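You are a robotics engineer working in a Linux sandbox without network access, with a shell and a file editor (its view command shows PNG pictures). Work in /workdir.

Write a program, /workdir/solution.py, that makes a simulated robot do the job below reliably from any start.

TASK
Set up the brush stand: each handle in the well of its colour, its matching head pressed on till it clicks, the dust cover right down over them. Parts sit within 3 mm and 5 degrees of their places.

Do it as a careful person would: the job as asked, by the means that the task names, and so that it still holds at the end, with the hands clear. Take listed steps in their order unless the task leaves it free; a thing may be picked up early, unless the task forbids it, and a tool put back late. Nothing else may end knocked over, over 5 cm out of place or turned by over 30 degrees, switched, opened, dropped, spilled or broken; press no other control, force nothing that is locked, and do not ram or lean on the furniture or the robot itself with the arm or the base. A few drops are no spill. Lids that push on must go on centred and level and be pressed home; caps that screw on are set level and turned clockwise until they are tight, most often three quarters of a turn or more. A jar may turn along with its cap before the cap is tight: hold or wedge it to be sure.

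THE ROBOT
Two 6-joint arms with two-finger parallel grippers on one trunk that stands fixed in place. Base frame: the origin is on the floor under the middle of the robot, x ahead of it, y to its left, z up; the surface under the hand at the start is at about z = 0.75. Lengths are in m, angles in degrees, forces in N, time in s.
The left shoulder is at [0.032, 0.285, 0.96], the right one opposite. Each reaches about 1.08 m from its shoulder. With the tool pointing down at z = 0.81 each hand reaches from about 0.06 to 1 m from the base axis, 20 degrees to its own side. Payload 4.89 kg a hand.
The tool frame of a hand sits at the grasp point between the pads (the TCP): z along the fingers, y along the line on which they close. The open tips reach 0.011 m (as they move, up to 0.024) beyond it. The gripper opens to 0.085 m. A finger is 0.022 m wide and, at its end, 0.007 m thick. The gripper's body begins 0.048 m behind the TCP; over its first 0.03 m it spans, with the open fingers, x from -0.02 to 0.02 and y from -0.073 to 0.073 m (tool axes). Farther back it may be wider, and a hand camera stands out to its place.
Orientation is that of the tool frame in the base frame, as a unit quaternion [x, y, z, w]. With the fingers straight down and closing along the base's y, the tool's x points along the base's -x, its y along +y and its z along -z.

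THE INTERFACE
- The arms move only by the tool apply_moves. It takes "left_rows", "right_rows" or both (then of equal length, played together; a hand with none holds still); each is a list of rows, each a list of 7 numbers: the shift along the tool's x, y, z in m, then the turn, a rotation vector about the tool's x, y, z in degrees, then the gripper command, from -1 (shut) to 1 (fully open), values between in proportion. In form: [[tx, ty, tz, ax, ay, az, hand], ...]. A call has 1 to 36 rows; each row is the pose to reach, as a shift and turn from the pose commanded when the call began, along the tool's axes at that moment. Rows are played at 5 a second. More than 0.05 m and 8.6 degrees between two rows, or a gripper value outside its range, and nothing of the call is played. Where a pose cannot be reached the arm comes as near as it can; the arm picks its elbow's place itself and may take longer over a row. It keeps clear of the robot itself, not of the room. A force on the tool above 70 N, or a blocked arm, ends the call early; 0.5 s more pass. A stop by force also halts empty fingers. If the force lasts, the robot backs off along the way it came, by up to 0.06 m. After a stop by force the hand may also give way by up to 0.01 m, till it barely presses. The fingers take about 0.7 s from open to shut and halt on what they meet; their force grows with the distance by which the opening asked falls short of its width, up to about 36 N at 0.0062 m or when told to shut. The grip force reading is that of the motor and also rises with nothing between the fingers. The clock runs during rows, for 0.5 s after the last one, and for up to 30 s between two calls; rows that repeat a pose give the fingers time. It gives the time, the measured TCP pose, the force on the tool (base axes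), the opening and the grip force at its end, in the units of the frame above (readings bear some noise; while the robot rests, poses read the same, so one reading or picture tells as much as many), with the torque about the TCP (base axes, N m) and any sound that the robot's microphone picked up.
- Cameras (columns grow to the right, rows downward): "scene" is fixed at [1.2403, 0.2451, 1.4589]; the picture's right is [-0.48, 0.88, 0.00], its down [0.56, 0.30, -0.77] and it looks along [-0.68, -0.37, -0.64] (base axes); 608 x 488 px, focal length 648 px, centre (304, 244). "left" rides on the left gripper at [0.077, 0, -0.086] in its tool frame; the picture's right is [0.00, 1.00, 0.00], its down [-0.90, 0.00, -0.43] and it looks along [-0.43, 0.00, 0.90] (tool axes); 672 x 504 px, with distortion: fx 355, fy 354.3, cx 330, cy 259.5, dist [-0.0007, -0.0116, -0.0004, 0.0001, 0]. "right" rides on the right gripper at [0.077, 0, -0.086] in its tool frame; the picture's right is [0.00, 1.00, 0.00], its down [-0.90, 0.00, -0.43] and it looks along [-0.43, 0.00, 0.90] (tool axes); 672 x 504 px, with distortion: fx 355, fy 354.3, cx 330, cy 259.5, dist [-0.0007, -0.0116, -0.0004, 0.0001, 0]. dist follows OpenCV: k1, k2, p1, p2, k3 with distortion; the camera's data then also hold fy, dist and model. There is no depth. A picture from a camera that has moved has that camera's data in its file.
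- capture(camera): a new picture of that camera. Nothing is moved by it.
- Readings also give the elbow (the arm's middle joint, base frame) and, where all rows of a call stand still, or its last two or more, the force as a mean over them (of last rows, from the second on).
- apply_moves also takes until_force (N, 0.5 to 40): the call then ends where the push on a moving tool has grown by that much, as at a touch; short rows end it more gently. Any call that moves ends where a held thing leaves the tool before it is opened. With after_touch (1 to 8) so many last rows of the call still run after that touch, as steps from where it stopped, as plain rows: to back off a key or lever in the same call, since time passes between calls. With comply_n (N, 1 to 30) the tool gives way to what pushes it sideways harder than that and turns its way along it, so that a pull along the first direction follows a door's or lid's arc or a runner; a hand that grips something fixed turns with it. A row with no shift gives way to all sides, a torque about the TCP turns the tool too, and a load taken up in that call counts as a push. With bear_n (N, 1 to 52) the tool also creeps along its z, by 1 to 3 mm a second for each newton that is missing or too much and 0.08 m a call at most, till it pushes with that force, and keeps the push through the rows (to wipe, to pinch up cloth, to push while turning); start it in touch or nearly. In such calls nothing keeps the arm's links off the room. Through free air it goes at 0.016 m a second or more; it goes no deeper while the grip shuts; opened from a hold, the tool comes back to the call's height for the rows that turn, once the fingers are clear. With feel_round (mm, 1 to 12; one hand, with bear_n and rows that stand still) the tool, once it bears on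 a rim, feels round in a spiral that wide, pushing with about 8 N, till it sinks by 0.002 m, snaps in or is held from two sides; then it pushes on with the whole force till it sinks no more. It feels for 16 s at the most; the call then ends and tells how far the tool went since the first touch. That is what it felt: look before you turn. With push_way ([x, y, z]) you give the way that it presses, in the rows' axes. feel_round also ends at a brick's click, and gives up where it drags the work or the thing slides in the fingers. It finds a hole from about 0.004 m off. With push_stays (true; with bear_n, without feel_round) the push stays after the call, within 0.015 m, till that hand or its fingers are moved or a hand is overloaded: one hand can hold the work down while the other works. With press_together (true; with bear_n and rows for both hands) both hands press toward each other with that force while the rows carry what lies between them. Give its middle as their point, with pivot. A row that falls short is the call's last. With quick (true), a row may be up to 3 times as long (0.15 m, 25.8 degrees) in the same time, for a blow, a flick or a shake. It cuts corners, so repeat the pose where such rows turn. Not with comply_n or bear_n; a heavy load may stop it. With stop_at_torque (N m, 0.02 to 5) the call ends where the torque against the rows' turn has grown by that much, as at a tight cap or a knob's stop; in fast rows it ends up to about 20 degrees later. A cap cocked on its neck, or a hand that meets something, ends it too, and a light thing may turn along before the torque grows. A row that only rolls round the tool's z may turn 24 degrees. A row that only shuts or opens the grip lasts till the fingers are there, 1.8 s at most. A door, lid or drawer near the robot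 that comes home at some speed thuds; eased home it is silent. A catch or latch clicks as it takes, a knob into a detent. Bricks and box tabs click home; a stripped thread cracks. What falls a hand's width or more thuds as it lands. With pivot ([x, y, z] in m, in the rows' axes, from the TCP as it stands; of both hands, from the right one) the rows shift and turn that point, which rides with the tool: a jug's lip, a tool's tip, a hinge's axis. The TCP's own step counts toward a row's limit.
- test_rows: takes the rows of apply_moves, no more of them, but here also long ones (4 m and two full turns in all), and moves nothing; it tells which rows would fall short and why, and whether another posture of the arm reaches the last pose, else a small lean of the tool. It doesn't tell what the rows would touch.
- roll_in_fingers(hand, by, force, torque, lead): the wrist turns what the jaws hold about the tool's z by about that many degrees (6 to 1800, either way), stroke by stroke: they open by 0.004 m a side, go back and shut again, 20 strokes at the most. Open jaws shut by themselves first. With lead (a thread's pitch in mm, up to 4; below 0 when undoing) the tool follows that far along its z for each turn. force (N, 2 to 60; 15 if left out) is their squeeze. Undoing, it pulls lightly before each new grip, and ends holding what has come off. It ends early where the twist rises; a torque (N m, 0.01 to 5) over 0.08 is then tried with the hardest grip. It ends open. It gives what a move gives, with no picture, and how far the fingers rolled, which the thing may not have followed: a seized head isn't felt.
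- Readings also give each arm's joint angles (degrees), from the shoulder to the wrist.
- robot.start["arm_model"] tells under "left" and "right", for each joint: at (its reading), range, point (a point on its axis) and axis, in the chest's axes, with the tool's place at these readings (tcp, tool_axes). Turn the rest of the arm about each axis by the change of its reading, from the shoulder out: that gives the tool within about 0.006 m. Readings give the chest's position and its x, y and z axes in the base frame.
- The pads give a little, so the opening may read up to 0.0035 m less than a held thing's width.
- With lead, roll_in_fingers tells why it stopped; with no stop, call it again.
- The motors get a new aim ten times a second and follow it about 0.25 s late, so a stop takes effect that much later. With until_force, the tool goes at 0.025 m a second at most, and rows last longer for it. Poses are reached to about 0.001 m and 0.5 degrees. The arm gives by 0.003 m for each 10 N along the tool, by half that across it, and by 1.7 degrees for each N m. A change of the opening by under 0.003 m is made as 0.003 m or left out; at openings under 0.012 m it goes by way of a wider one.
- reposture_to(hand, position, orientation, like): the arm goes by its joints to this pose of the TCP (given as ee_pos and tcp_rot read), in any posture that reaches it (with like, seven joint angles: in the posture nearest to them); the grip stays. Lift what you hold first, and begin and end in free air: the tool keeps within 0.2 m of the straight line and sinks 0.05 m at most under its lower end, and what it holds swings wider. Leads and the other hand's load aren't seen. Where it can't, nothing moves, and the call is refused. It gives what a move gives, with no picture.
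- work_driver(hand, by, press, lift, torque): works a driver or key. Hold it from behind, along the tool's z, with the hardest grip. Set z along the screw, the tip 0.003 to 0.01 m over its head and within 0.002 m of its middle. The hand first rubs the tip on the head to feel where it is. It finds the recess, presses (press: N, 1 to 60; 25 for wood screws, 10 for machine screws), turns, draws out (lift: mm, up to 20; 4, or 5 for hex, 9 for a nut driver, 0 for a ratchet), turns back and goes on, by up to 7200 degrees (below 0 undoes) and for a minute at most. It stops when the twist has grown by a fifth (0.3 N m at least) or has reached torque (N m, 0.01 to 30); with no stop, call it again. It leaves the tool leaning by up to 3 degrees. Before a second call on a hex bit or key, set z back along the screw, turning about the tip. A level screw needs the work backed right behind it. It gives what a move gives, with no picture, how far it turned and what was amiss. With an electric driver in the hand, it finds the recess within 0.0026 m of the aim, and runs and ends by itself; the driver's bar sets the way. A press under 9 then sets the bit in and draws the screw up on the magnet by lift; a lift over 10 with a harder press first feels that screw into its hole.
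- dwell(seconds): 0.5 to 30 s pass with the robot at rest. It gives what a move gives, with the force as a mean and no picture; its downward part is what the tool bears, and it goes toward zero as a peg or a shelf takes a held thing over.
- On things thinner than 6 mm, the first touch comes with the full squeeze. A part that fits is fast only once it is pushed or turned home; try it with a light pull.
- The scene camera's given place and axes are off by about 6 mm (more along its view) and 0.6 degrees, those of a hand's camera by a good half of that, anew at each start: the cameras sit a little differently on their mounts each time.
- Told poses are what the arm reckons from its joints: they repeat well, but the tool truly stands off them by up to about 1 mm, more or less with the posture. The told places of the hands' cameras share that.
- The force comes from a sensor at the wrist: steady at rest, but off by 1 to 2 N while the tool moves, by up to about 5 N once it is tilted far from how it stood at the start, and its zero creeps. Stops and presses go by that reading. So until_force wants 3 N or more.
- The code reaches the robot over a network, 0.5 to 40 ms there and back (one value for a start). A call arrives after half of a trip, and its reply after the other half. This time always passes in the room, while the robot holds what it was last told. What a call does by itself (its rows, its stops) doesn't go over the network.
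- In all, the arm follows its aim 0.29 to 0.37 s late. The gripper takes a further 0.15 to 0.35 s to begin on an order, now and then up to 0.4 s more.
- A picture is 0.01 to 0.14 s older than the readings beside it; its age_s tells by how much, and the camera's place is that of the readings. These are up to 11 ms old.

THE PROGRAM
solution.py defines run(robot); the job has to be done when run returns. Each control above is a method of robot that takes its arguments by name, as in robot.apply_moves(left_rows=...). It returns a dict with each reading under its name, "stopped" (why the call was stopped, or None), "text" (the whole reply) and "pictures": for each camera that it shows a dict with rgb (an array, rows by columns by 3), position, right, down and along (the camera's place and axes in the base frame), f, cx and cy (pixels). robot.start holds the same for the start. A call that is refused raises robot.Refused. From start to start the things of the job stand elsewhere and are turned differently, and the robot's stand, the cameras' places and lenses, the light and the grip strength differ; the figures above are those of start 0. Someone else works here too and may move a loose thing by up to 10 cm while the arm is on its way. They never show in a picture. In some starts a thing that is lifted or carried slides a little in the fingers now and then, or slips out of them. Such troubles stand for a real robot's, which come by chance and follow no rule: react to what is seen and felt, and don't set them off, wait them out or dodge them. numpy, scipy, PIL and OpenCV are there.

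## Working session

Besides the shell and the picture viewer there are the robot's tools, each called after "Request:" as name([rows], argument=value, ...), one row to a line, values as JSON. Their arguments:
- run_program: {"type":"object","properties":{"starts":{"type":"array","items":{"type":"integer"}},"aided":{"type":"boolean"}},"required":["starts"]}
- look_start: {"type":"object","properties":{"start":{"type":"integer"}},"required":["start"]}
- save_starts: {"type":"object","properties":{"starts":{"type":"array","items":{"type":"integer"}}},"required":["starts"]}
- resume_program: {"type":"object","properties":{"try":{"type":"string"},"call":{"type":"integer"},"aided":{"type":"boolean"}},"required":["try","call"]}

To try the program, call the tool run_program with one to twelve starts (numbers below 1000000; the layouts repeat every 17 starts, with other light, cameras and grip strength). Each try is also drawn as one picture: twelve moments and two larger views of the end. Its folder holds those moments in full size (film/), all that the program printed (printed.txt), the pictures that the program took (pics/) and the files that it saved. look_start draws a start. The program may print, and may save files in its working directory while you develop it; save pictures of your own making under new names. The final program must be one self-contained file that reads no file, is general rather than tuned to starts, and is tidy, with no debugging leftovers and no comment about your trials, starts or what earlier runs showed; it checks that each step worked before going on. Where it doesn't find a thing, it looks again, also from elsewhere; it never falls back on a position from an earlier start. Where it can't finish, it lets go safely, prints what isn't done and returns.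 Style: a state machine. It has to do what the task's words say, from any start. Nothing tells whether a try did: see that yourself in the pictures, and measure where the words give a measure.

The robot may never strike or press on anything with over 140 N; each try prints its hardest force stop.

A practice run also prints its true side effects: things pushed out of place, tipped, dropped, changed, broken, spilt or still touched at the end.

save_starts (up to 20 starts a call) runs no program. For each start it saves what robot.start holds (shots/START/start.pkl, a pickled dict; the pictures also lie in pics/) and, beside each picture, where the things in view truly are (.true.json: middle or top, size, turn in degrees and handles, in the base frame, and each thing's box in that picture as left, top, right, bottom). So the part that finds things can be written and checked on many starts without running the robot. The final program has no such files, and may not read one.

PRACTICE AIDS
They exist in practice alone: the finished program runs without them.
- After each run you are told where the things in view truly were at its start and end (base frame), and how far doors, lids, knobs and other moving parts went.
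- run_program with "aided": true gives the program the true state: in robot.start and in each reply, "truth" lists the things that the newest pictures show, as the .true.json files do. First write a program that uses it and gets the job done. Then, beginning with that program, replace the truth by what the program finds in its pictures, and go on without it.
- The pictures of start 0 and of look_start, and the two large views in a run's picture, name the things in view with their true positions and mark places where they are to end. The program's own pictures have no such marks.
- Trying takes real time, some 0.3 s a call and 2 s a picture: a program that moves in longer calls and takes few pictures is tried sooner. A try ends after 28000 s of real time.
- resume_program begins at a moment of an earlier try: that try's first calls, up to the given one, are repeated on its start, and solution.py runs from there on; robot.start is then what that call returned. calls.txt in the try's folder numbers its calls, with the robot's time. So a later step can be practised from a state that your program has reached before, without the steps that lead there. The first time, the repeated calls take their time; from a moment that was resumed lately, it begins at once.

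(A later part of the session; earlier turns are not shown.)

```bash
cd /workdir/dev; cat p10_head.py p20_robot.py p50_room.py
```

```text
"""Set up the brush stand: handles into their wells, heads onto the handles, the cover over them."""
import itertools
from collections import Counter, namedtuple
from dataclasses import dataclass, field, replace
from functools import lru_cache

import cv2
import numpy as np
from scipy.optimize import least_squares, linear_sum_assignment
from scipy.spatial.transform import Rotation as Rot

UP = np.array([0.0, 0.0, 1.0])
TABLE_Z = 0.75

# Colours of the things of the job. Yellow is wide enough to take in gold, which it resembles in warm light.
Tint = namedtuple("Tint", "hue width saturation edge_hue")
TINTS = {"blue": Tint(222, 19, 0.3, 222), "yellow": Tint(48, 19, 0.36, 48), "purple": Tint(268, 20, 0.28, 268),
         "teal": Tint(178, 22, 0.3, 182), "pink": Tint(332, 27, 0.13, 310), "gold": Tint(35, 9, 0.36, 39)}
COLOURS = ("blue", "yellow", "purple", "teal", "pink")

# Their sizes, in m.
STAND_HEIGHT, WELL_PITCH, WELL_DEPTH, RING_RADIUS = 0.042, 0.038, 0.030, 0.0134
BLOCK_SIZE, FLANGE_SIZE = (0.196, 0.052), (0.214, 0.070)
BOARD_SIZE, BOARD_FLOOR, BOARD_RIM, PEG_TOP, PEG_PITCH = (0.220, 0.060), 0.008, 0.0105, 0.016, 0.042
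HANDLE_BOARD_SIZE, CUPS_AHEAD = (0.235, 0.170), 0.051
COVER_SIZE, COVER_HEIGHT, KNOB_RADIUS, KNOB_HEIGHT = (0.204, 0.060), 0.148, 0.012, 0.022
COVER_INSETS = [(0.0024, 0.0024, 0.0005), (0.006, 0.006, 0.004)]


@dataclass(frozen=True)
class Shape:
    """A turned part: a coloured body, then a gold piece, then (on a head) the bristles."""
    kind: str
    colour: str
    radius: float
    body_end: float
    gold_end: float
    gold_radius: float
    length: float
    tuft_radius: float = 0.0

    def __str__(self):
        return "dust cover" if self.kind == "cover" else f"{self.colour} {self.kind}"


HANDLES = {colour: Shape("handle", colour, 0.0064, 0.0775, 0.0867, 0.004, 0.087) for colour in COLOURS}
HEADS = {colour: Shape("head", colour, 0.007, 0.018, 0.0285, ferrule, length, tuft)
         for colour, ferrule, length, tuft in [
             ("blue", 0.0053, 0.041, 0.0052), ("yellow", 0.007, 0.047, 0.0075), ("purple", 0.0078, 0.049, 0.0105),
             ("teal", 0.0082, 0.055, 0.0125), ("pink", 0.0082, 0.060, 0.0155)]}
KNOB = Shape("cover", "gold", KNOB_RADIUS, KNOB_HEIGHT, KNOB_HEIGHT, KNOB_RADIUS, KNOB_HEIGHT)


# ---------------------------------------------------------------- geometry

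def unit(v):
    v = np.asarray(v, float)
    return v / np.maximum(np.linalg.norm(v, axis=-1, keepdims=True), 1e-12)


def dot(a, b):
    return np.sum(a * b, axis=-1, keepdims=True)


def heading(degrees):
    angle = np.radians(degrees)
    return np.stack([np.cos(angle), np.sin(angle), np.zeros_like(angle)], axis=-1)


def azimuth(v):
    return float(np.degrees(np.arctan2(v[1], v[0])))


def wrap(degrees, period=360.0):
    return (degrees + period / 2) % period - period / 2


def angle_between(a, b):
    return float(np.degrees(np.arccos(np.clip(unit(a) @ unit(b), -1, 1))))


def turn(axis, degrees):
    return Rot.from_rotvec(unit(axis) * np.radians(degrees)).as_matrix()


def frame_along(axis):
    """Axes whose third is the given one and whose first points as far down as it can."""
    side = unit(np.cross(UP, axis)) if abs(axis[2]) < 0.999 else unit(np.cross(axis, [1.0, 0.0, 0.0]))
    return np.column_stack([np.cross(side, axis), side, axis])


@dataclass
class Rod:
    """A handle, a head or the knob in space: the middle of its lower end and the way from there to its tip."""
    shape: Shape
    base: np.ndarray
    axis: np.ndarray

    def at(self, s):
        return self.base + np.multiply.outer(s, self.axis)

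    @property
    def upright(self):
        return self.shape == KNOB or self.axis[2] > 0.9

    def carried(self, position, rotation):
        """From a tool's axes into the base frame."""
        return Rod(self.shape, position + rotation @ self.base, rotation @ self.axis)

    def relative(self, position, rotation):
        """From the base frame into a tool's axes."""
        return Rod(self.shape, rotation.T @ (self.base - position), rotation.T @ self.axis)


@dataclass
class Slab:
    """Something oblong: the middle of its top, the way of its long side and, if it leans, its own up."""
    centre: np.ndarray
    yaw: float
    up: np.ndarray = field(default_factory=UP.copy, kw_only=True)

    def axes(self):
        along = unit(np.cross(heading(self.yaw + 90), self.up))
        return np.column_stack([along, np.cross(self.up, along), self.up])

    def at(self, along, across=0.0, up=0.0):
        return self.centre + np.stack(np.broadcast_arrays(along, across, up), axis=-1) @ self.axes().T


@dataclass
class Stand(Slab):
    colours: tuple = ()

    def wells(self):
        return self.at(WELL_PITCH * np.arange(-2, 3))

    def well(self, colour):
        return self.wells()[self.colours.index(colour)]


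# ---------------------------------------------------------------- the robot's build

ARM_BASE = np.array([0.06, -0.42, 0.96])
MIRROR = {"right": np.array([1.0, 1.0, 1.0]), "left": np.array([1.0, -1.0, 1.0])}
UPPER_ARM, FOREARM, WRIST_OFFSET, WRIST_LINK, TOOL_LENGTH = 0.425, 0.392, 0.134, 0.1, 0.242
FULL_OPENING, PAD_WIDTH = 0.085, 0.022
ARM_RADII = np.array([0.062, 0.062, 0.095, 0.075, 0.07, 0.07])
CAMERA_PLACE, CAMERA_LEAN = np.array([0.077, 0.0, -0.086]), 25.5

Posture = namedtuple("Posture", "wrist_angles strain balls")


def tool_rotation(yaw, pitch):
    """The tool pointing down, its fingers leaning ahead by pitch (the camera behind them), turned by yaw."""
    ahead, angle = heading(yaw), np.radians(pitch)
    z = ahead * np.sin(angle) - UP * np.cos(angle)
    y = np.cross(UP, ahead)
    return np.column_stack([np.cross(y, z), y, z])


def posture(hand, positions, rotations):
    """How the arm stands at tool poses: angles that give the tool's turn, its strain and balls on its links.

    The strain grows as the arm nears its limits and is infinite beyond them."""
    mirror = MIRROR[hand]
    x, z = rotations[..., 0] * mirror, rotations[..., 2] * mirror
    wrist = positions * mirror - TOOL_LENGTH * z - ARM_BASE
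    distance = np.maximum(np.hypot(wrist[..., 0], wrist[..., 1]), 0.2)
    pan = np.degrees(np.arctan2(wrist[..., 1], wrist[..., 0]) - np.arcsin(WRIST_OFFSET / distance))
    ahead, side = heading(pan), heading(pan + 90)
    lean, swing = np.arctan2(dot(z, ahead), -z[..., 2:]), np.arccos(np.clip(dot(z, side), -1, 1))
    spur = ahead * np.cos(lean) + UP * np.sin(lean)
    roll = np.arctan2(-dot(x, np.cross(z, spur)), -dot(x, spur))
    corner = wrist - WRIST_LINK * spur
    out, high = dot(corner, ahead), corner[..., 2:]
    bend = np.arccos(np.clip((out ** 2 + high ** 2 - UPPER_ARM ** 2 - FOREARM ** 2) / (2 * UPPER_ARM * FOREARM), -1, 1))
    shoulder = np.arctan2(out, high) - np.arctan2(FOREARM * np.sin(bend), UPPER_ARM + FOREARM * np.cos(bend))
    elbow = UPPER_ARM * (ahead * np.sin(shoulder) + UP * np.cos(shoulder))
    forearm_end = corner - WRIST_OFFSET * side
    balls = [wrist, corner] + [forearm_end + part * (elbow - forearm_end) for part in (0, 0.17, 0.34, 0.5)]
    lean, swing, roll, bend, shoulder = (np.degrees(angle[..., 0]) for angle in (lean, swing, roll, bend, shoulder))
    margins = np.stack([(bend - 14) / 32, (150 - bend) / 15, (170 - np.abs(roll)) / 8,
                        (70 - np.abs(swing - 90)) / 15, (shoulder + bend + lean - 15) / 15]).min(axis=0)
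    strain = np.where(margins > 0, (1 - np.clip(margins, 0, 1)) ** 2, np.inf)
    return Posture(np.stack([pan, lean, swing, roll], axis=-1), strain, (np.stack(balls, axis=-2) + ARM_BASE) * mirror)


def rotations_from(hand, wrist_angles):
    """The tool's turn at the angles that posture() gives."""
    pan = wrist_angles[..., 0]
    lean, swing, roll = (np.radians(wrist_angles[..., k:k + 1]) for k in (1, 2, 3))
    ahead, side = heading(pan), heading(pan + 90)
    z = side * np.cos(swing) + np.sin(swing) * (ahead * np.sin(lean) - UP * np.cos(lean))
    spur = ahead * np.cos(lean) + UP * np.sin(lean)
    x, z = -(spur * np.cos(roll) + np.cross(z, spur) * np.sin(roll)) * MIRROR[hand], z * MIRROR[hand]
    return np.stack([x, np.cross(z, x), z], axis=-1)


def tip_depth(opening):
    """How far the fingertips reach beyond the TCP."""
    return 0.024 - 0.013 * (opening / FULL_OPENING) ** 2.5


def finger_boxes(opening):
    """Pad, fingertip, finger and link of each side as boxes (two opposite corners) in the tool frame."""
    half, tip = opening / 2, tip_depth(opening)
    one = np.array([((-0.011, half, tip - 0.038), (0.011, half + 0.0075, tip)),
                    ((-0.007, half, tip - 0.038), (0.007, half + 0.014, tip - 0.007)),
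                    ((-0.014, half + 0.002, tip - 0.059), (0.014, half + 0.030, tip - 0.038)),
                    ((-0.020, 0.010, -0.085), (0.020, max(0.066, half + 0.032), tip - 0.064))])
    return np.concatenate([one, one * [1, -1, 1]])


def box_points(box, spacing):
    """Points on the faces of a box, at most the spacing apart."""
    counts = np.ceil(np.abs(np.subtract(*box)) / spacing).astype(int) + 1
    steps = np.array(list(itertools.product(*[np.linspace(0, 1, n) for n in counts])))
    return box[0] + steps[np.any(steps % 1 == 0, axis=1)] * np.subtract(box[1], box[0])


def finger_corners(opening):
    return [box_points(box, 1.0) for box in finger_boxes(opening)]


@lru_cache(maxsize=None)
def hand_balls(opening):
    """The hand as balls in the tool frame (x, y, z, radius); those far from the fingertips include a margin."""
    parts = [(box_points(box, spacing), margin) for box, (spacing, margin) in
             zip(finger_boxes(opening), [(0.0056, 0.0), (0.0048, 0.0), (0.011, 0.002), (0.021, 0.006)] * 2)]
    parts.append((box_points(np.array([(-0.056, -0.02, -0.124), (-0.031, 0.02, -0.085)]), 0.021), 0.006))
    camera = [(0.067, -0.098), (0.089, -0.087), (0.1, -0.108), (0.078, -0.119), (0.058, -0.125), (0.045, -0.11)]
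    parts.append((np.array([(x, y, z) for x, z in camera for y in (-0.013, 0.013)]), 0.007))
    parts.append((np.outer([-0.115, -0.14, -0.17, -0.2], UP), 0.046))
    return np.concatenate([np.column_stack([points, np.full(len(points), radius)]) for points, radius in parts])


# ---------------------------------------------------------------- what stands on the table

Solid = namedtuple("Solid", "centre axes half radius")


def capsule(start, end, radius):
    length = np.linalg.norm(end - start)
    return Solid((start + end) / 2, frame_along((end - start) / length if length else UP), UP * length / 2, radius)


def block(slab, size, low, high, along=0.0, across=0.0):
    """A box that is turned like the slab, between two heights above its centre."""
    return Solid(slab.at(along, across, (low + high) / 2), slab.axes(), np.array([*size, high - low]) / 2, 0.0)


def rod_solids(rod, tuft_margin):
    shape = rod.shape
    if not shape.tuft_radius:
        return [capsule(rod.at(0.004), rod.at(shape.length - 0.004), shape.radius)]
    widest = shape.length - shape.tuft_radius
    neck = (shape.gold_end + widest) / 2
    return [capsule(rod.at(0.004), rod.at(shape.gold_end), shape.radius + 0.0005),
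            capsule(rod.at(neck), rod.at(neck), (shape.gold_radius + shape.tuft_radius) / 2 + tuft_margin),
            capsule(rod.at(widest), rod.at(widest), shape.tuft_radius + tuft_margin)]


def knob_of(cover):
    return Rod(KNOB, cover.at(0.0, up=-KNOB_HEIGHT), cover.up)


def distances(solids, points):
    """From each point to the nearest of the solids; negative inside."""
    points = np.asarray(points, np.float32)
    flat, nearest = points.reshape(-1, 3).T.copy(), np.full(points.size // 3, np.inf, np.float32)
    for centre, axes, half, radius in solids:
        outside = np.abs(np.float32(axes.T) @ flat - np.float32(centre @ axes)[:, None]) - np.float32(half)[:, None]
        beyond = np.sqrt(np.square(np.maximum(outside, 0)).sum(axis=0))
        np.minimum(nearest, beyond + np.minimum(outside.max(axis=0), 0) - radius, out=nearest)
    return nearest.reshape(points.shape[:-1])


def body_balls(hand, opening, positions, rotations, load=None):
    """The arm, the hand and its load as balls: their centres at each tool pose, and their radii."""
    riding = hand_balls(round(opening, 3))
    riding = np.concatenate([riding, load.balls()]) if load else riding
    centres = positions[..., None, :] + riding[:, :3] @ np.swapaxes(rotations, -1, -2)
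    centres = np.concatenate([centres, posture(hand, positions, rotations).balls], axis=-2)
    return np.float32(centres), np.append(riding[:, 3], ARM_RADII)


def clearance(solids, centres, radii):
    """For each pose, the least distance of its balls from the solids."""
    return (distances(solids, centres) - radii).min(axis=-1)


class Room:
    """Where the things of the job were last seen."""

    def __init__(self):
        self.table_z = TABLE_Z
        self.stand = self.board = self.cover = self.cover_home = None
        self.rods = {}
        self.cups = {}
        self.seated = {}
        self.unseen_height = self.leeway = 0.0

    def set_stand(self, stand):
        self.stand, self.table_z = stand, stand.centre[2] - STAND_HEIGHT

    def seat(self, shape):
        """A part's place in the finished stand, as its handle was seen to stand there."""
        if shape == KNOB:
            return Rod(KNOB, self.stand.centre + (COVER_HEIGHT - WELL_DEPTH) * UP, UP)
        foot = self.stand.well(shape.colour) - WELL_DEPTH * UP + self.seated.get(HANDLES[shape.colour], 0.0)
        return Rod(shape, foot + (shape.kind == "head") * HANDLES[shape.colour].body_end * UP, UP)

    def place_of(self, shape):
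        if shape == KNOB:
            return self.cover and knob_of(self.cover)
        return self.seat(shape) if shape in self.seated else self.rods.get(shape)

    def neighbours(self, rod):
        return [other for other in self.rods.values()
                if other.shape != rod.shape and np.linalg.norm(other.base - rod.base) < 0.1]

    def is_home(self, shape):
        """Whether a part was last seen in its seat."""
        rod, seat = self.place_of(shape), self.seat(shape)
        error = rod.at(shape.body_end) - seat.at(shape.body_end)
        if shape == KNOB:
            turned = wrap(self.cover.yaw - self.stand.yaw, 180)
            return np.linalg.norm(error) < 0.005 and abs(error[2]) < 0.0028 and abs(turned) < 5
        return np.linalg.norm(error) < 0.003 and abs(error[2]) < 0.0022 and angle_between(rod.axis, UP) < 5

    def cover_in_the_way(self):
        """Whether the cover has come to rest by the stand, or on it without being right down."""
        return bool(self.cover and self.cover_home and not self.is_home(KNOB) and self.near_stand(knob_of(self.cover)))

    def near_stand(self, rod):
        """Whether a part may be caught in the stand or among its brushes."""
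        apart = np.linalg.norm((self.stand.wells() - rod.base)[:, :2], axis=1).min()
        return apart < (0.14 if rod.shape == KNOB else 0.012)

    def over_stand(self, point):
        return bool(np.linalg.norm((self.stand.wells() - point)[:, :2], axis=1).min() < 0.045)

    def could_hold(self, rod):
        """Whether a part can really be there: not in mid air, nor, as a head, partly inside its own handle."""
        points = rod.at(np.linspace(0.0, rod.shape.gold_end, 8))
        handle = self.place_of(HANDLES[rod.shape.colour]) if rod.shape.kind == "head" else None
        if handle and distances([capsule(*handle.at([0.0, handle.shape.body_end - 0.014]), 0.009)], points).min() < 0:
            return False
        return points[:, 2].min() < self.table_z + 0.032 or self.over_stand(rod.base)

    def set_seated(self, shape):
        self.rods.pop(shape, None)
        self.seated[shape] = np.zeros(3)

    def pick_up(self, shape):
        self.rods.pop(shape, None)
        if shape == KNOB:
            self.cover_home, self.cover = self.cover_home or self.cover, None

    def put_down(self, load, position, rotation):
        rod = load.rod.carried(position, rotation)
        if rod.shape == KNOB:
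            self.cover = load.cover(position, rotation)
        elif rod.shape not in self.seated:
            self.rods[rod.shape] = rod

    def handle_board(self):
        """The board that the handles stood on, by the row of its cups."""
        if len(self.cups) < 2:
            return None
        feet = np.array(list(self.cups.values()))
        row = Slab(feet.mean(axis=0), azimuth(np.linalg.svd(feet - feet.mean(axis=0))[2][0]) % 180)
        return Slab(row.at(0.0, -CUPS_AHEAD), row.yaw)

    def landmarks(self):
        """Points that are known to lie over the table."""
        points = [rod.base for rod in self.rods.values()]
        for slab, size in [(self.stand, FLANGE_SIZE), (self.board, BOARD_SIZE), (self.cover, COVER_SIZE),
                           (self.handle_board(), HANDLE_BOARD_SIZE)]:
            if slab:
                points += list(slab.at(*rectangle_sides(size, (2, 0))[0].T))
        return np.array(points)

    def solids(self, *without):
        """Everything to keep clear of, but for the given parts. Drawers may stand out under the table's edge."""
        front = self.landmarks()[:, 0].min() - 0.09 if self.stand else 0.0
        table = Slab(np.array([front + 1.0, 0.0, self.table_z]), 0.0)
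        return [block(table, (2.0, 4.0), -1.0, 0.0), block(table, (4.0, 4.0), -1.0, -0.03)] + self.things(*without)

    def things(self, *without):
        solids = []
        if self.stand:
            solids += [block(self.stand, BLOCK_SIZE, -STAND_HEIGHT, 0.0),
                       block(self.stand, FLANGE_SIZE, -STAND_HEIGHT, -WELL_DEPTH)]
        if self.board:
            (length, width), floor = BOARD_SIZE, BOARD_FLOOR - BOARD_RIM
            solids.append(block(self.board, BOARD_SIZE, -BOARD_RIM, floor))
            for sign in (-1, 1):
                solids += [block(self.board, (length, 0.005), floor, 0.0005, across=sign * (width / 2 - 0.0022)),
                           block(self.board, (0.005, width), floor, 0.0005, along=sign * (length / 2 - 0.0022))]
            pegs = self.board.at(PEG_PITCH * np.arange(-2, 3), 0.0, floor)
            solids += [capsule(peg, peg + (PEG_TOP - BOARD_FLOOR - 0.003) * UP, 0.004) for peg in pegs]
        if handle_board := self.handle_board():
            solids.append(block(handle_board, HANDLE_BOARD_SIZE, -BOARD_FLOOR, 0.0))
            solids += [capsule(foot, foot + 0.014 * UP, 0.013) for foot in self.cups.values()]
        if self.cover and KNOB not in without:
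            solids += self.cover_solids()
        for shape in {**self.rods, **self.seated}:
            if shape not in (*without, KNOB):
                solids += rod_solids(self.place_of(shape), -0.0005 if shape in self.seated else 0.001)
        return solids

    def cover_solids(self):
        return [block(self.cover, COVER_SIZE, -KNOB_HEIGHT - COVER_HEIGHT, -KNOB_HEIGHT),
                capsule(*knob_of(self.cover).at([0.0, KNOB_HEIGHT - 0.008]), KNOB_RADIUS + 0.002)]

    def bounds(self):
        """Where the hands have no business: among things not yet found, and behind the things of the job.

        The leeway lets them go a little farther behind, for a part that cannot be reached otherwise."""
        bounds = [block(Slab(self.table_z * UP, 0.0), (4.0, 4.0), -1.0, self.unseen_height)] * bool(self.unseen_height)
        if self.stand:
            rear = [*self.stand.wells(), *(rod.base for rod in self.rods.values())]
            rear += [cover.centre for cover in (self.cover, self.cover_home) if cover]
            wall = Slab(np.array([max(point[0] for point in rear) + self.leeway + 0.55, 0.0, self.table_z]), 0.0)
            bounds.append(block(wall, (1.0, 4.0), 0.0, 1.0))
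        return bounds
```

```bash
cd /workdir/dev; cat p60_arm.py p70_plan.py
```

```text
# ---------------------------------------------------------------- moving an arm

class Trouble(Exception):
    """A step did not go as it should."""


@dataclass
class Load:
    """What a hand holds, in its tool frame. The side is the cover's long way."""
    rod: Rod
    side: np.ndarray
    width: float

    def foot(self):
        """The middle of the end that goes first into the seat."""
        return self.rod.at(-COVER_HEIGHT * (self.rod.shape == KNOB))

    def cover(self, position, rotation):
        """The held cover in the base frame."""
        return Slab(position + rotation @ self.rod.at(KNOB_HEIGHT), azimuth(rotation @ self.side))

    def slide_down(self, distance):
        self.rod.base = self.rod.at(-distance)

    def balls(self):
        shape = self.rod.shape
        if shape == KNOB:
            half = np.array([*COVER_SIZE, 0.0]) / 2
            axes = np.stack([self.side, np.cross(self.rod.axis, self.side), self.rod.axis])
            points = self.rod.base + box_points(np.array([-half - COVER_HEIGHT * UP, half]), 0.02) @ axes
            return np.column_stack([points, np.zeros(len(points))])
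        s = np.linspace(shape.radius, shape.length - max(shape.radius, shape.tuft_radius), 9)
        return np.column_stack([self.rod.at(s), np.linspace(shape.radius, max(shape.radius, shape.tuft_radius), 9)])


class Arm:
    """One arm with its hand camera. The aim is the pose last commanded, from which rows are counted."""

    def __init__(self, robot, hand, room):
        self.robot, self.hand, self.room = robot, hand, room
        self.snaps = 0
        self.take_readings(robot.start)
        self.aim, self.aim_rotation = self.position, self.rotation
        self.opening = FULL_OPENING
        self.camera = Camera(robot.start["pictures"][hand], self.position, self.rotation)
        self.calibrated = False
        self.load = None

    def take_readings(self, reply):
        self.position = np.array(reply[f"{self.hand}_ee_pos"], float)
        self.rotation = Rot.from_quat(reply[f"{self.hand}_tcp_rot"]).as_matrix()
        self.width = reply[f"{self.hand}_gripper_width"]
        self.snaps += "heard: snap" in reply["text"]

    def natural_yaw(self, point):
        return azimuth(point - ARM_BASE * MIRROR[self.hand])

    def holds(self):
        """Whether the fingers still stand apart on something."""
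        return self.opening == 0 and self.width > 0.005

    def view(self):
        picture = self.robot.capture(camera=self.hand)["pictures"][self.hand]
        return View(picture, self.camera, self.position, self.rotation, self.width)

    def play(self, positions, rotations, **options):
        """Send poses as the rows of one call; gives the reason why it was stopped, if it was."""
        shifts = (positions - self.aim) @ self.aim_rotation
        turns = Rot.from_matrix(self.aim_rotation.T @ rotations).as_rotvec(degrees=True)
        rows = np.column_stack([shifts, turns, np.full(len(shifts), 2 * self.opening / FULL_OPENING - 1)])
        reply = self.robot.apply_moves(**{f"{self.hand}_rows": rows.tolist()}, **options)
        self.take_readings(reply)
        self.aim, self.aim_rotation = positions[-1], rotations[-1]
        return reply["stopped"]

    def follow_readings(self):
        """Take the aim to be the measured pose or, if only a joint's friction parts them, to be nearer to it."""
        shift, swing = self.position - self.aim, Rot.from_matrix(self.rotation @ self.aim_rotation.T).as_rotvec()
        share = 0.4 if np.linalg.norm(shift) < 0.0015 and np.linalg.norm(swing) < 0.011 else 1.0
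        self.aim = self.aim + share * shift
        self.aim_rotation = Rot.from_rotvec(share * swing).as_matrix() @ self.aim_rotation

    def check_load(self):
        if self.load and not self.holds():
            raise Trouble(f"the {self.load.rod.shape} slipped out of the fingers")

    def follow(self, positions, rotations):
        """Go through poses in free air and come to rest at the last."""
        while len(positions):
            turned = Rot.from_matrix(self.aim_rotation.T @ rotations[:34]).magnitude()
            count = int(np.argmax(np.append(turned, np.pi) > 2.5))
            rows = [*range(count)] + [count - 1] * 2 * (count == len(positions))
            allowed = 0.006 + 0.03 * np.linalg.norm(positions[count - 1] - self.aim)
            stopped = self.play(positions[rows], rotations[rows])
            astray = np.linalg.norm(self.position - self.aim) > allowed
            self.follow_readings()
            self.check_load()
            if stopped or astray:
                raise Trouble(f"the {self.hand} arm did not get through: {stopped or 'it fell short'}")
            positions, rotations = positions[count:], rotations[count:]

    def line(self, position, rotation, step):
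        rotation = self.aim_rotation if rotation is None else rotation
        swing = Rot.from_matrix(rotation @ self.aim_rotation.T).as_rotvec()
        count = int(np.ceil(max(np.linalg.norm(position - self.aim) / step, np.linalg.norm(swing) / 0.1, 1)))
        parts = np.arange(1, count + 1)[:, None] / count
        return self.aim + parts * (position - self.aim), Rot.from_rotvec(parts * swing).as_matrix() @ self.aim_rotation

    def move(self, position, rotation=None, step=0.02):
        self.follow(*self.line(position, rotation, step))

    def touch(self, position, force, step=0.003):
        """Go straight toward a position until the push has grown by the force; tells whether it met something."""
        start, way = self.aim, unit(position - self.aim)
        positions, rotations = self.line(position, None, step)
        for rows in np.array_split(np.arange(len(positions)), -(-len(positions) // 36)):
            stopped = self.play(positions[rows], rotations[rows], until_force=force)
            touched = bool(stopped) and "was asked" in stopped
            if touched:
                self.aim = start + way * ((self.position - start) @ way)
            elif stopped:
                self.follow_readings()
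            self.check_load()
            if touched:
                return True
            if stopped:
                raise Trouble(f"the {self.hand} arm did not get through: {stopped}")
        held_back = (position - self.position) @ way > 0.0025
        if held_back:
            self.move(self.position)
        return held_back

    def set_opening(self, opening):
        self.opening = float(np.clip(opening, 0, FULL_OPENING))
        self.play(np.tile(self.aim, (5, 1)), np.tile(self.aim_rotation, (5, 1, 1)))

    def balls(self, positions, rotations, opening=None):
        opening = (self.load.width if self.load else self.opening) if opening is None else opening
        return body_balls(self.hand, opening, positions, rotations, self.load)

    def path(self, corners, rotation):
        """Poses along straight legs; on the second one the wrist's joints turn evenly to the new rotation."""
        step, degrees = (0.022, 5.5) if self.load else (0.04, 7.5)
        ends = posture(self.hand, np.array(corners[1:3]), np.array([self.aim_rotation, rotation])).wrist_angles
        fine = rotations_from(self.hand, np.linspace(*ends, 41))
        swept = 40 * np.degrees(Rot.from_matrix(np.swapaxes(fine[:-1], 1, 2) @ fine[1:]).magnitude().max())
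        positions, angles = [], []
        for leg, (start, end) in enumerate(zip(corners, corners[1:])):
            count = int(np.ceil(max(np.linalg.norm(end - start) / step, (leg == 1) * max(swept / degrees, 1))))
            positions.append(np.linspace(start, end, count + 1)[1:])
            angles.append(np.linspace(ends[int(leg > 1)], ends[int(leg > 0)], count + 1)[1:])
        return np.concatenate(positions), rotations_from(self.hand, np.concatenate(angles))

    def ways(self, start, end):
        """Corners of ways between two points, the better ones first.

        A load may drop, so it is kept low and away from the table's edge."""
        low, high = sorted([start[2], end[2]])
        levels, edge = high + np.array([0.0, 0.015, 0.03, 0.06, 0.1, 0.15, 0.2]), 0.0
        if self.load:
            levels = np.append(np.arange(low, high - 0.015, 0.02), levels)
            edge = min(start[0], end[0], self.room.landmarks()[:, 0].min() + 0.04)
        ways = [] if self.load else [(0.0, [start, start, end, end])]
        for level, *backs in itertools.product(levels, (0.0, 0.05, 0.12), (0.0, 0.045, 0.065, 0.09, 0.15)):
            first, last = (np.array([*point[:2], level]) - back * heading(self.natural_yaw(point) / 2)
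                           for point, back in zip((start, end), backs))
            beyond_edge = max(edge - min(first[0], last[0]), 0.0)
            cost = level * (3 if self.load else 1) + 3 * backs[0] + backs[1] + 12 * beyond_edge
            ways.append((cost, [start, first, last, np.array([*last[:2], max(level, end[2])]), end]))
        return [corners for _, corners in sorted(ways, key=lambda way: way[0])]

    def travel(self, position, rotation, opening=None):
        """Go to a pose by a way that keeps clear of everything known, setting the opening as it goes.

        What is nearer than the margin at either end may be that near there, but less and less so on the way."""
        def gaps(positions, rotations):
            balls = self.balls(positions, rotations, None if opening is None else max(opening, self.opening))
            return np.array([clearance([solid], *balls) for solid in solids])

        solids, margin = self.room.solids() + self.room.bounds(), 0.015 if self.load else 0.02
        ends = np.array([self.aim, position])
        at_ends = gaps(ends, np.array([self.aim_rotation, rotation]))[:, None]
        best = (-0.55, None)
        for corners in self.ways(*ends):
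            positions, rotations = self.path(corners, rotation)
            if np.all(np.isfinite(posture(self.hand, positions, rotations).strain)):
                gone = np.linalg.norm(positions[:, None] - ends, axis=2)
                wanted = np.minimum((at_ends - 0.001 + 0.1 * gone).min(axis=2), margin)
                spare = np.min((gaps(positions, rotations) - wanted) / np.maximum(np.abs(wanted), 0.002))
                best = max(best, (spare, (positions, rotations)), key=lambda item: item[0])
                if spare >= 0:
                    break
        if best[1] is None:
            raise Trouble(f"the {self.hand} arm has no free way")
        self.opening = self.opening if opening is None else opening
        self.follow(*best[1])

    def viewpoints(self, target, wishes, part=None, opening=0.03):
        """For each wish (yaw, pitch, distance) the nearest free pose from which the camera sees the target."""
        grid = np.array(list(itertools.product(self.natural_yaw(target) + np.arange(-90, 91, 15),
                                               (-15, 0, 15, 28, 40, 50), (0.16, 0.19, 0.23, 0.28, 0.35, 0.44))))
        rotations = np.array([tool_rotation(yaw, pitch) for yaw, pitch, _ in grid])
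        lean = np.radians(CAMERA_LEAN - 7)
        sights = rotations @ np.array([-np.sin(lean), 0.0, np.cos(lean)])
        positions = target - grid[:, 2:] * sights - rotations @ CAMERA_PLACE
        costs = posture(self.hand, positions, rotations).strain
        near = np.flatnonzero(np.isfinite(costs))
        rays = target - sights[near, None] * np.arange(0.012, 0.15, 0.006)[:, None]
        costs[near] += 4 * (1 - ramp(distances(self.room.solids(part), rays).min(axis=1), -0.004, 0.006))
        poses, solids = [], self.room.solids() + self.room.bounds()
        for wish in wishes:
            total = costs + np.linalg.norm((grid - wish) / [25, 18, 0.07], axis=1)
            order = np.argsort(total)[:min(len(near), 120)]
            for batch in np.array_split(order, 10):
                free = batch[clearance(solids, *self.balls(positions[batch], rotations[batch], opening)) > 0.022]
                if len(free):
                    poses.append((positions[free[0]], rotations[free[0]]))
                    costs = costs + 4 * (1 - ramp(np.linalg.norm(sights - sights[free[0]], axis=1), 0.15, 0.55))
                    break
        return poses

    def look(self, target, wishes, part=None):
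        """Pictures of a target from near the wished viewpoints."""
        opening = None if self.load else 0.03
        views = []
        for position, rotation in self.viewpoints(target, wishes, part, opening):
            self.travel(position, rotation, opening)
            views.append(self.view())
        return views

    def park(self):
        position, rotation = np.array([0.5, -0.46, 1.08]) * MIRROR[self.hand], tool_rotation(0.0, 5.0)
        if np.linalg.norm(position - self.aim) > 0.01:
            self.travel(position, rotation)


# ---------------------------------------------------------------- choosing how to hold a part

APPROACH, FINGER_GAP, ROLL, RELAYING_COST = 0.045, 0.004, 0.012, 3.5
LIFT = {"handle": 0.04, "head": 0.025, "cover": 0.025}
HOVER = {"handle": 0.05, "head": 0.035, "cover": 0.158}


@dataclass
class Grasp:
    """A tool pose from which to close on a rod. One that is not final only serves to lay the rod down anew."""
    position: np.ndarray
    rotation: np.ndarray
    width: float
    cost: float
    gap: float = FINGER_GAP
    final: bool = True

    @property
    def opening(self):
        return self.width + 2 * self.gap

    def reversed(self):
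        """The same hold with the camera on the other side."""
        return replace(self, rotation=self.rotation * [-1, -1, 1])

    def likeness(self, other):
        apart = np.linalg.norm(self.position - other.position) / 0.006
        return np.exp(-apart ** 2 - (np.linalg.norm(self.rotation - other.rotation) / 0.3) ** 2)


def side_grasp(rod, out, lean, bite, s, cost, gap=FINGER_GAP):
    """Fingers that come from the side out, lean degrees off the rod, and end at s, bite beyond its axis."""
    cos, sin, width = np.cos(np.radians(lean)), np.sin(np.radians(lean)), 2 * rod.shape.radius
    x, z = cos * out - sin * rod.axis, -cos * rod.axis - sin * out
    position = rod.at(s) - (bite - PAD_WIDTH / 2 * abs(cos)) * out - tip_depth(width) * z
    return Grasp(position, np.column_stack([x, np.cross(z, x), z]), width, cost, gap)


def upright_grasps(rod):
    """Heads are held by the sleeve, under their bristles; handles above the depth of the well."""
    lowest, bites, leans = {"handle": (0.044, (0.016,), {35: 0.0, 45: 0.1, 55: 0.3}),
                            "head": (0.002, (0.008, 0.005), {55: 0.0, 62: 0.2, 47: 0.3}),
                            "cover": (0.003, (0.015,), {25: 0.0, 35: 0.1, 45: 0.3, 55: 0.6})}[rod.shape.kind]
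    for (lean, cost), yaw, deepest in itertools.product(leans.items(), range(-80, 81, 10), bites):
        out = unit(np.cross(rod.axis, heading(yaw + 90)))
        bite = min(PAD_WIDTH * np.cos(np.radians(lean)) - 0.001, deepest)
        s = lowest + PAD_WIDTH / 2 * np.sin(np.radians(lean))
        yield side_grasp(rod, out, lean, bite, s, cost + abs(yaw) / 300 + 400 * (bites[0] - deepest),
                         FINGER_GAP + 0.003 * (rod.shape == KNOB))


def tuft_grasps(rod):
    """A standing head from above, by its bristles."""
    shape = rod.shape
    for lean, yaw, aside in itertools.product((0, 15, 30), range(-150, 151, 15), (0.0, -0.005, 0.005)):
        out, bite = unit(np.cross(rod.axis, heading(yaw + 90))), PAD_WIDTH / 2 * np.cos(np.radians(lean)) + aside
        grasp = side_grasp(rod, out, lean, bite, shape.length - shape.tuft_radius - 0.009, 1 + 100 * abs(aside))
        yield replace(grasp, width=2 * shape.tuft_radius)


def lying_grasps(rod, leans, shifting=False):
    """From above, with the fingertips as near to what the rod lies on as they can go."""
    out = -frame_along(rod.axis)[:, 0]
    if rod.shape.kind == "head":
        places = {0.006: 0.0, 0.003: 0.2, 0.009: 0.2, 0.0: 0.6, **dict.fromkeys((-0.005, 0.014, 0.02) * shifting, 0.7)}
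    else:
        places = {0.045: 0.0, 0.054: 0.4, 0.063: 0.8, **dict.fromkeys((0.005, 0.02, 0.035, 0.075) * shifting, 0.5)}
    for (lean, lean_cost), (s, place_cost), gap in itertools.product(leans.items(), places.items(), (0.004, 0.002)):
        deepest = min(height_over_support(rod, s + 0.009 * np.sign(90 - lean)) - 0.0008, 0.008)
        for bite in (deepest, 0.0035):
            cost = lean_cost + place_cost + 200 * (FINGER_GAP - gap) + 400 * max(0.0055 - bite, 0)
            yield side_grasp(rod, out, lean, bite, s, cost, gap)


def end_grasps(rod):
    """A lying head between its two ends, for where something stands close beside it."""
    down, length = frame_along(rod.axis)[:, 0], rod.shape.length
    depth = min(height_over_support(rod, 0.0) - 0.0015, height_over_support(rod, length) - 0.0015, 0.005)
    asides = (0.0, -0.004, 0.004, -0.007, 0.007, -0.009, 0.009)
    for aside, skew, lean in itertools.product(asides, (0, -7, 7), (0, -20, 20)):
        rotation = turn(down, skew) @ turn(rod.axis, lean) @ np.column_stack([np.cross(rod.axis, down), rod.axis, down])
        corner = PAD_WIDTH / 2 * abs(rotation[:, 0] @ down) + aside * (rotation[:, 0] @ down)
        bite = (depth - corner) / (rotation[:, 2] @ down)
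        if bite > 0.002:
            position = rod.at(length / 2) + rotation @ [aside, 0.0, bite - tip_depth(length)]
            yield Grasp(position, rotation, length, 1.0 + 80 * abs(aside) + abs(skew) / 25 + abs(lean) / 50)


def shifting_grasps(rod):
    """Holds that serve only to put a part down elsewhere."""
    if rod.upright:
        return [*upright_grasps(rod), *(tuft_grasps(rod) if rod.shape.kind == "head" else ())]
    grasps = list(lying_grasps(rod, {90: 0.0, 75: 0.1, 105: 0.1, 60: 0.3, 120: 0.3, 42: 0.7, 138: 0.7}, shifting=True))
    if rod.shape.kind == "head":
        grasps += end_grasps(rod)
    return grasps + [grasp.reversed() for grasp in grasps]


def skew_grasps(rod):
    """Holds aslant across a lying rod, which swings into line as the fingers close."""
    for grasp, skew in itertools.product(lying_grasps(rod, {90: 0.0, 65: 0.2, 115: 0.2}, True), (-35, -18, 18, 35)):
        if grasp.gap == FINGER_GAP:
            tips, swing = grasp.position + tip_depth(grasp.width) * grasp.rotation[:, 2], turn(UP, skew)
            grasp = Grasp(tips + swing @ (grasp.position - tips), swing @ grasp.rotation, grasp.width,
                          grasp.cost + abs(skew) / 25, 0.002 + abs(skew) / 3500)
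            yield from (grasp, grasp.reversed())


def load_of(rod, room, position, rotation, width):
    """The rod as it lies in fingers that have closed on it at this pose and drawn it to their middle."""
    held = rod.relative(position, rotation)
    if abs(held.axis[1]) > 0.7:
        held.base = held.base - held.at(rod.shape.length / 2) * [0, 1, 0]
        side = rotation.T @ np.cross(UP, rod.axis)
    else:
        held = Rod(rod.shape, held.base * [1, 0, 1], unit(held.axis * [1, 0, 1]))
        side = rotation.T @ room.cover.axes()[:, 0] if rod.shape == KNOB else np.array([0.0, 1.0, 0.0])
        side = side if rod.upright else side * np.sign(rotation[:, 1] @ np.cross(UP, rod.axis))
    return Load(held, unit(side - held.axis * (side @ held.axis)), width)


def carrying_poses(load, bases, axes, sides):
    """The tool poses at which the load has these bases, axes and sides."""
    axes, sides = np.broadcast_arrays(axes, sides)
    rotations = (np.stack([sides, np.cross(axes, sides), axes], axis=-1)
                 @ np.stack([load.side, np.cross(load.rod.axis, load.side), load.rod.axis]))
    return bases - rotations @ load.rod.base, rotations


def visit_costs(hand, solids, width, gap, positions, rotations, rise):
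    """What it costs to be at poses, to leave them backward with open fingers and straight up with closed ones."""
    backward = positions[:, None] - rotations[:, None, :, 2] * np.array([0.0, 0.005, 0.02, APPROACH])[:, None]
    upward = positions[:, None] + UP * np.array([0.004, 0.35 * rise, 0.7 * rise, rise])[:, None]
    turns = np.repeat(rotations[:, None], 4, axis=1)
    costs = 2 * np.maximum(posture(hand, backward, turns).strain, posture(hand, upward, turns).strain).max(axis=1)
    for opening, places, first in [(width + 2 * gap, backward, 1), (width + 0.001, upward, 0)]:
        near = np.isfinite(costs)
        if near.any():
            free = clearance(solids, *body_balls(hand, opening, places[near], turns[near]))
            costs[near] += np.where(free.min(axis=1) > 0.0002, 1 - ramp(free[:, first:].min(axis=1), 0, 0.005), np.inf)
    return costs


def plan_standing(hand, room, load, place, yaw):
    """The best way to stand the load in a place that is turned by yaw: its cost, the place and the load's side."""
    shape = load.rod.shape
    yaws = yaw + np.array([0.0, 180.0]) if shape == KNOB else np.arange(10.0, 171.0, 8.0)
    positions, rotations = carrying_poses(load, place.base, UP, heading(yaws))
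    solids = room.solids(shape) if shape.kind != "head" else room.solids(shape, HANDLES[shape.colour])
    costs = visit_costs(hand, solids + room.bounds(), load.width, FINGER_GAP, positions, rotations,
                        HOVER[shape.kind]) + np.abs(wrap(yaws - yaw, 180)) / 150
    return costs.min(), place, heading(yaws[np.argmin(costs)])


def plan_placing(hand, room, load):
    return plan_standing(hand, room, load, room.seat(load.rod.shape), room.stand.yaw)


def free_spots(room, shape):
    """The roomiest spots of the table before the stand, some way apart from one another."""
    landmarks = room.landmarks()
    low, high = landmarks.min(axis=0), landmarks.max(axis=0)
    spots = np.array(list(itertools.product(np.arange(low[0] + 0.03, max(room.stand.centre[0], low[0] + 0.06), 0.02),
                                            np.arange(low[1], high[1], 0.02), [room.table_z + shape.radius])))
    space = np.minimum(distances(room.things(shape), spots), spots[:, 0] - low[0]).clip(max=0.03 + shape.length / 2)
    merit, chosen = space - 0.03 * np.linalg.norm(spots - room.stand.centre, axis=1), []
    for _ in range(6):
        chosen.append(spots[np.argmax(merit)])
        merit = merit - 0.01 * (np.linalg.norm(spots - chosen[-1], axis=1) < 0.05)
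        merit[np.all(spots == chosen[-1], axis=1)] = -np.inf
    return np.array(chosen)


def plan_laying(hand, room, load):
    """Where to put the load down so that it is easy to take again: cost, place and side."""
    shape = load.rod.shape
    if shape == KNOB:
        return plan_standing(hand, room, load, knob_of(room.cover_home), room.cover_home.yaw)
    spots, solids = free_spots(room, shape), room.solids(shape) + room.bounds()
    if shape.kind == "head" and abs(load.rod.axis[2]) > 0.85:
        return min((plan_standing(hand, room, load, Rod(shape, spot - shape.radius * UP, UP), 90.0) for spot in spots),
                   key=lambda option: option[0])
    rise = np.arcsin((shape.tuft_radius - shape.radius) / (shape.length - shape.tuft_radius)) * (shape.kind == "head")
    yaws = np.tile(np.arange(0.0, 360.0, 30.0), len(spots))
    axes, sides = heading(yaws) * np.cos(rise) + UP * np.sin(rise), heading(yaws + 90)
    bases = np.repeat(spots, 12, axis=0) - axes * shape.length / 2
    bases[:, 2] = room.table_z + shape.radius
    positions, rotations = carrying_poses(load, bases + 0.012 * UP, axes, sides)
    costs = visit_costs(hand, solids, load.width, FINGER_GAP, positions, rotations, 0.03)
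    space = distances(room.things(shape), bases[:, None] + axes[:, None] * np.linspace(0, shape.length, 5)[:, None])
    costs += 3 * (1 - ramp(space.min(axis=1) - shape.radius, 0.0, 0.02))
    retakes = [next(lying_grasps(Rod(shape, base, axis), {60: 0.0})) for base, axis in zip(bases, axes)]
    positions, rotations = (np.array([getattr(grasp, name) for grasp in retakes]) for name in ("position", "rotation"))
    costs += np.min([visit_costs(other, solids, 0.014, FINGER_GAP, positions + 0.002 * UP, rotations, 0.03)
                     + (other != hand) for other in MIRROR], axis=0) + np.abs(np.abs(wrap(yaws)) - 100) / 200
    best = int(np.argmin(costs))
    return costs[best], Rod(shape, bases[best], axes[best]), sides[best]


def best_grasp(hand, room, rod, grasps, plan_release, failed):
    """The cheapest of the grasps, counting what follows them and their likeness to failed ones, or None."""
    solids = room.solids(rod.shape) + room.bounds()
    for width, gap in {(grasp.width, grasp.gap) for grasp in grasps}:
        alike = [grasp for grasp in grasps if (grasp.width, grasp.gap) == (width, gap)]
        costs = visit_costs(hand, solids, width, gap, np.array([grasp.position for grasp in alike]),
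                            np.array([grasp.rotation for grasp in alike]), LIFT[rod.shape.kind])
        for grasp, cost in zip(alike, costs):
            grasp.cost += cost + 1.5 * sum(grasp.likeness(other) for other in failed)
    best, placing = None, {}
    for grasp in sorted(grasps, key=lambda grasp: grasp.cost):
        if grasp.cost >= (best.cost if best else np.inf):
            break
        load = load_of(rod, room, grasp.position, grasp.rotation, grasp.width)
        key = tuple(np.round([*load.rod.axis, *load.side], 1))
        if key not in placing:
            placing[key] = plan_release(hand, room, load)[0]
        grasp.cost += placing[key]
        if grasp.cost < (best.cost if best else np.inf):
            best = grasp
    return best


def plan_grasp(hand, room, rod, failed):
    """The best grasp, or None."""
    def to_lay_down(grasps):
        grasps = [replace(grasp, cost=grasp.cost + RELAYING_COST, final=False) for grasp in grasps]
        return best_grasp(hand, room, rod, grasps, plan_laying, failed)

    direct = upright_grasps(rod) if rod.upright else lying_grasps(rod, {58: 0.0, 52: 0.2, 65: 0.1, 72: 0.4})
    in_the_way = rod.shape == KNOB and room.cover_in_the_way()
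    best = None if in_the_way else best_grasp(hand, room, rod, list(direct), plan_placing, failed)
    if best and best.cost < RELAYING_COST:
        return best
    best = min(filter(None, [best, to_lay_down(shifting_grasps(rod))]), key=lambda grasp: grasp.cost, default=None)
    return best if best or rod.upright else to_lay_down(skew_grasps(rod))


def rolling_strokes(rod, way):
    """Shut fingertips on a lying rod, leaning back or aside, and the strokes that roll it the given way."""
    for part, sign, back, aside in itertools.product((0.5, 0.15, 0.85), (1, -1), (0, 12, 24), (0, -20, 20, -40, 40)):
        face = turn(np.cross(UP, way), back) @ np.column_stack([way, np.cross(-UP, way), -UP])
        rotation = face @ turn([1, 0, 0], aside) * [sign, sign, 1]
        contact = rod.at(part * rod.shape.body_end) - rod.shape.radius * face[:, 2]
        position = contact - ROLL / 2 * face[:, 0] - rotation @ [0.0, 0.0075 * np.sign(aside) * sign, tip_depth(0)]
        yield back / 20 + abs(aside) / 50 + abs(part - 0.5), position, rotation, ROLL * (way + face[:, 0])


def plan_rolling(hand, room, rod):
    """How to roll a lying rod into the open: cost, tool pose and stroke."""
    side, line = frame_along(rod.axis)[:, 1], rod.at(np.linspace(0, rod.shape.length, 5))
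    solids, best = room.solids(rod.shape) + room.bounds(), (np.inf, None, None, None)
    for way in (side, -side):
        space = distances(room.things(rod.shape), line + ROLL * way).min() - rod.shape.radius
        if space > 0.003:
            costs, starts, rotations, strokes = map(np.array, zip(*rolling_strokes(rod, way)))
            costs += sum(visit_costs(hand, solids, 0.0, 0.0, at, rotations, 0.03) for at in (starts, starts + strokes))
            options = zip(costs - 300 * min(space, 0.015), starts, rotations, strokes)
            best = min(best, *options, key=lambda option: option[0])
    return best
```

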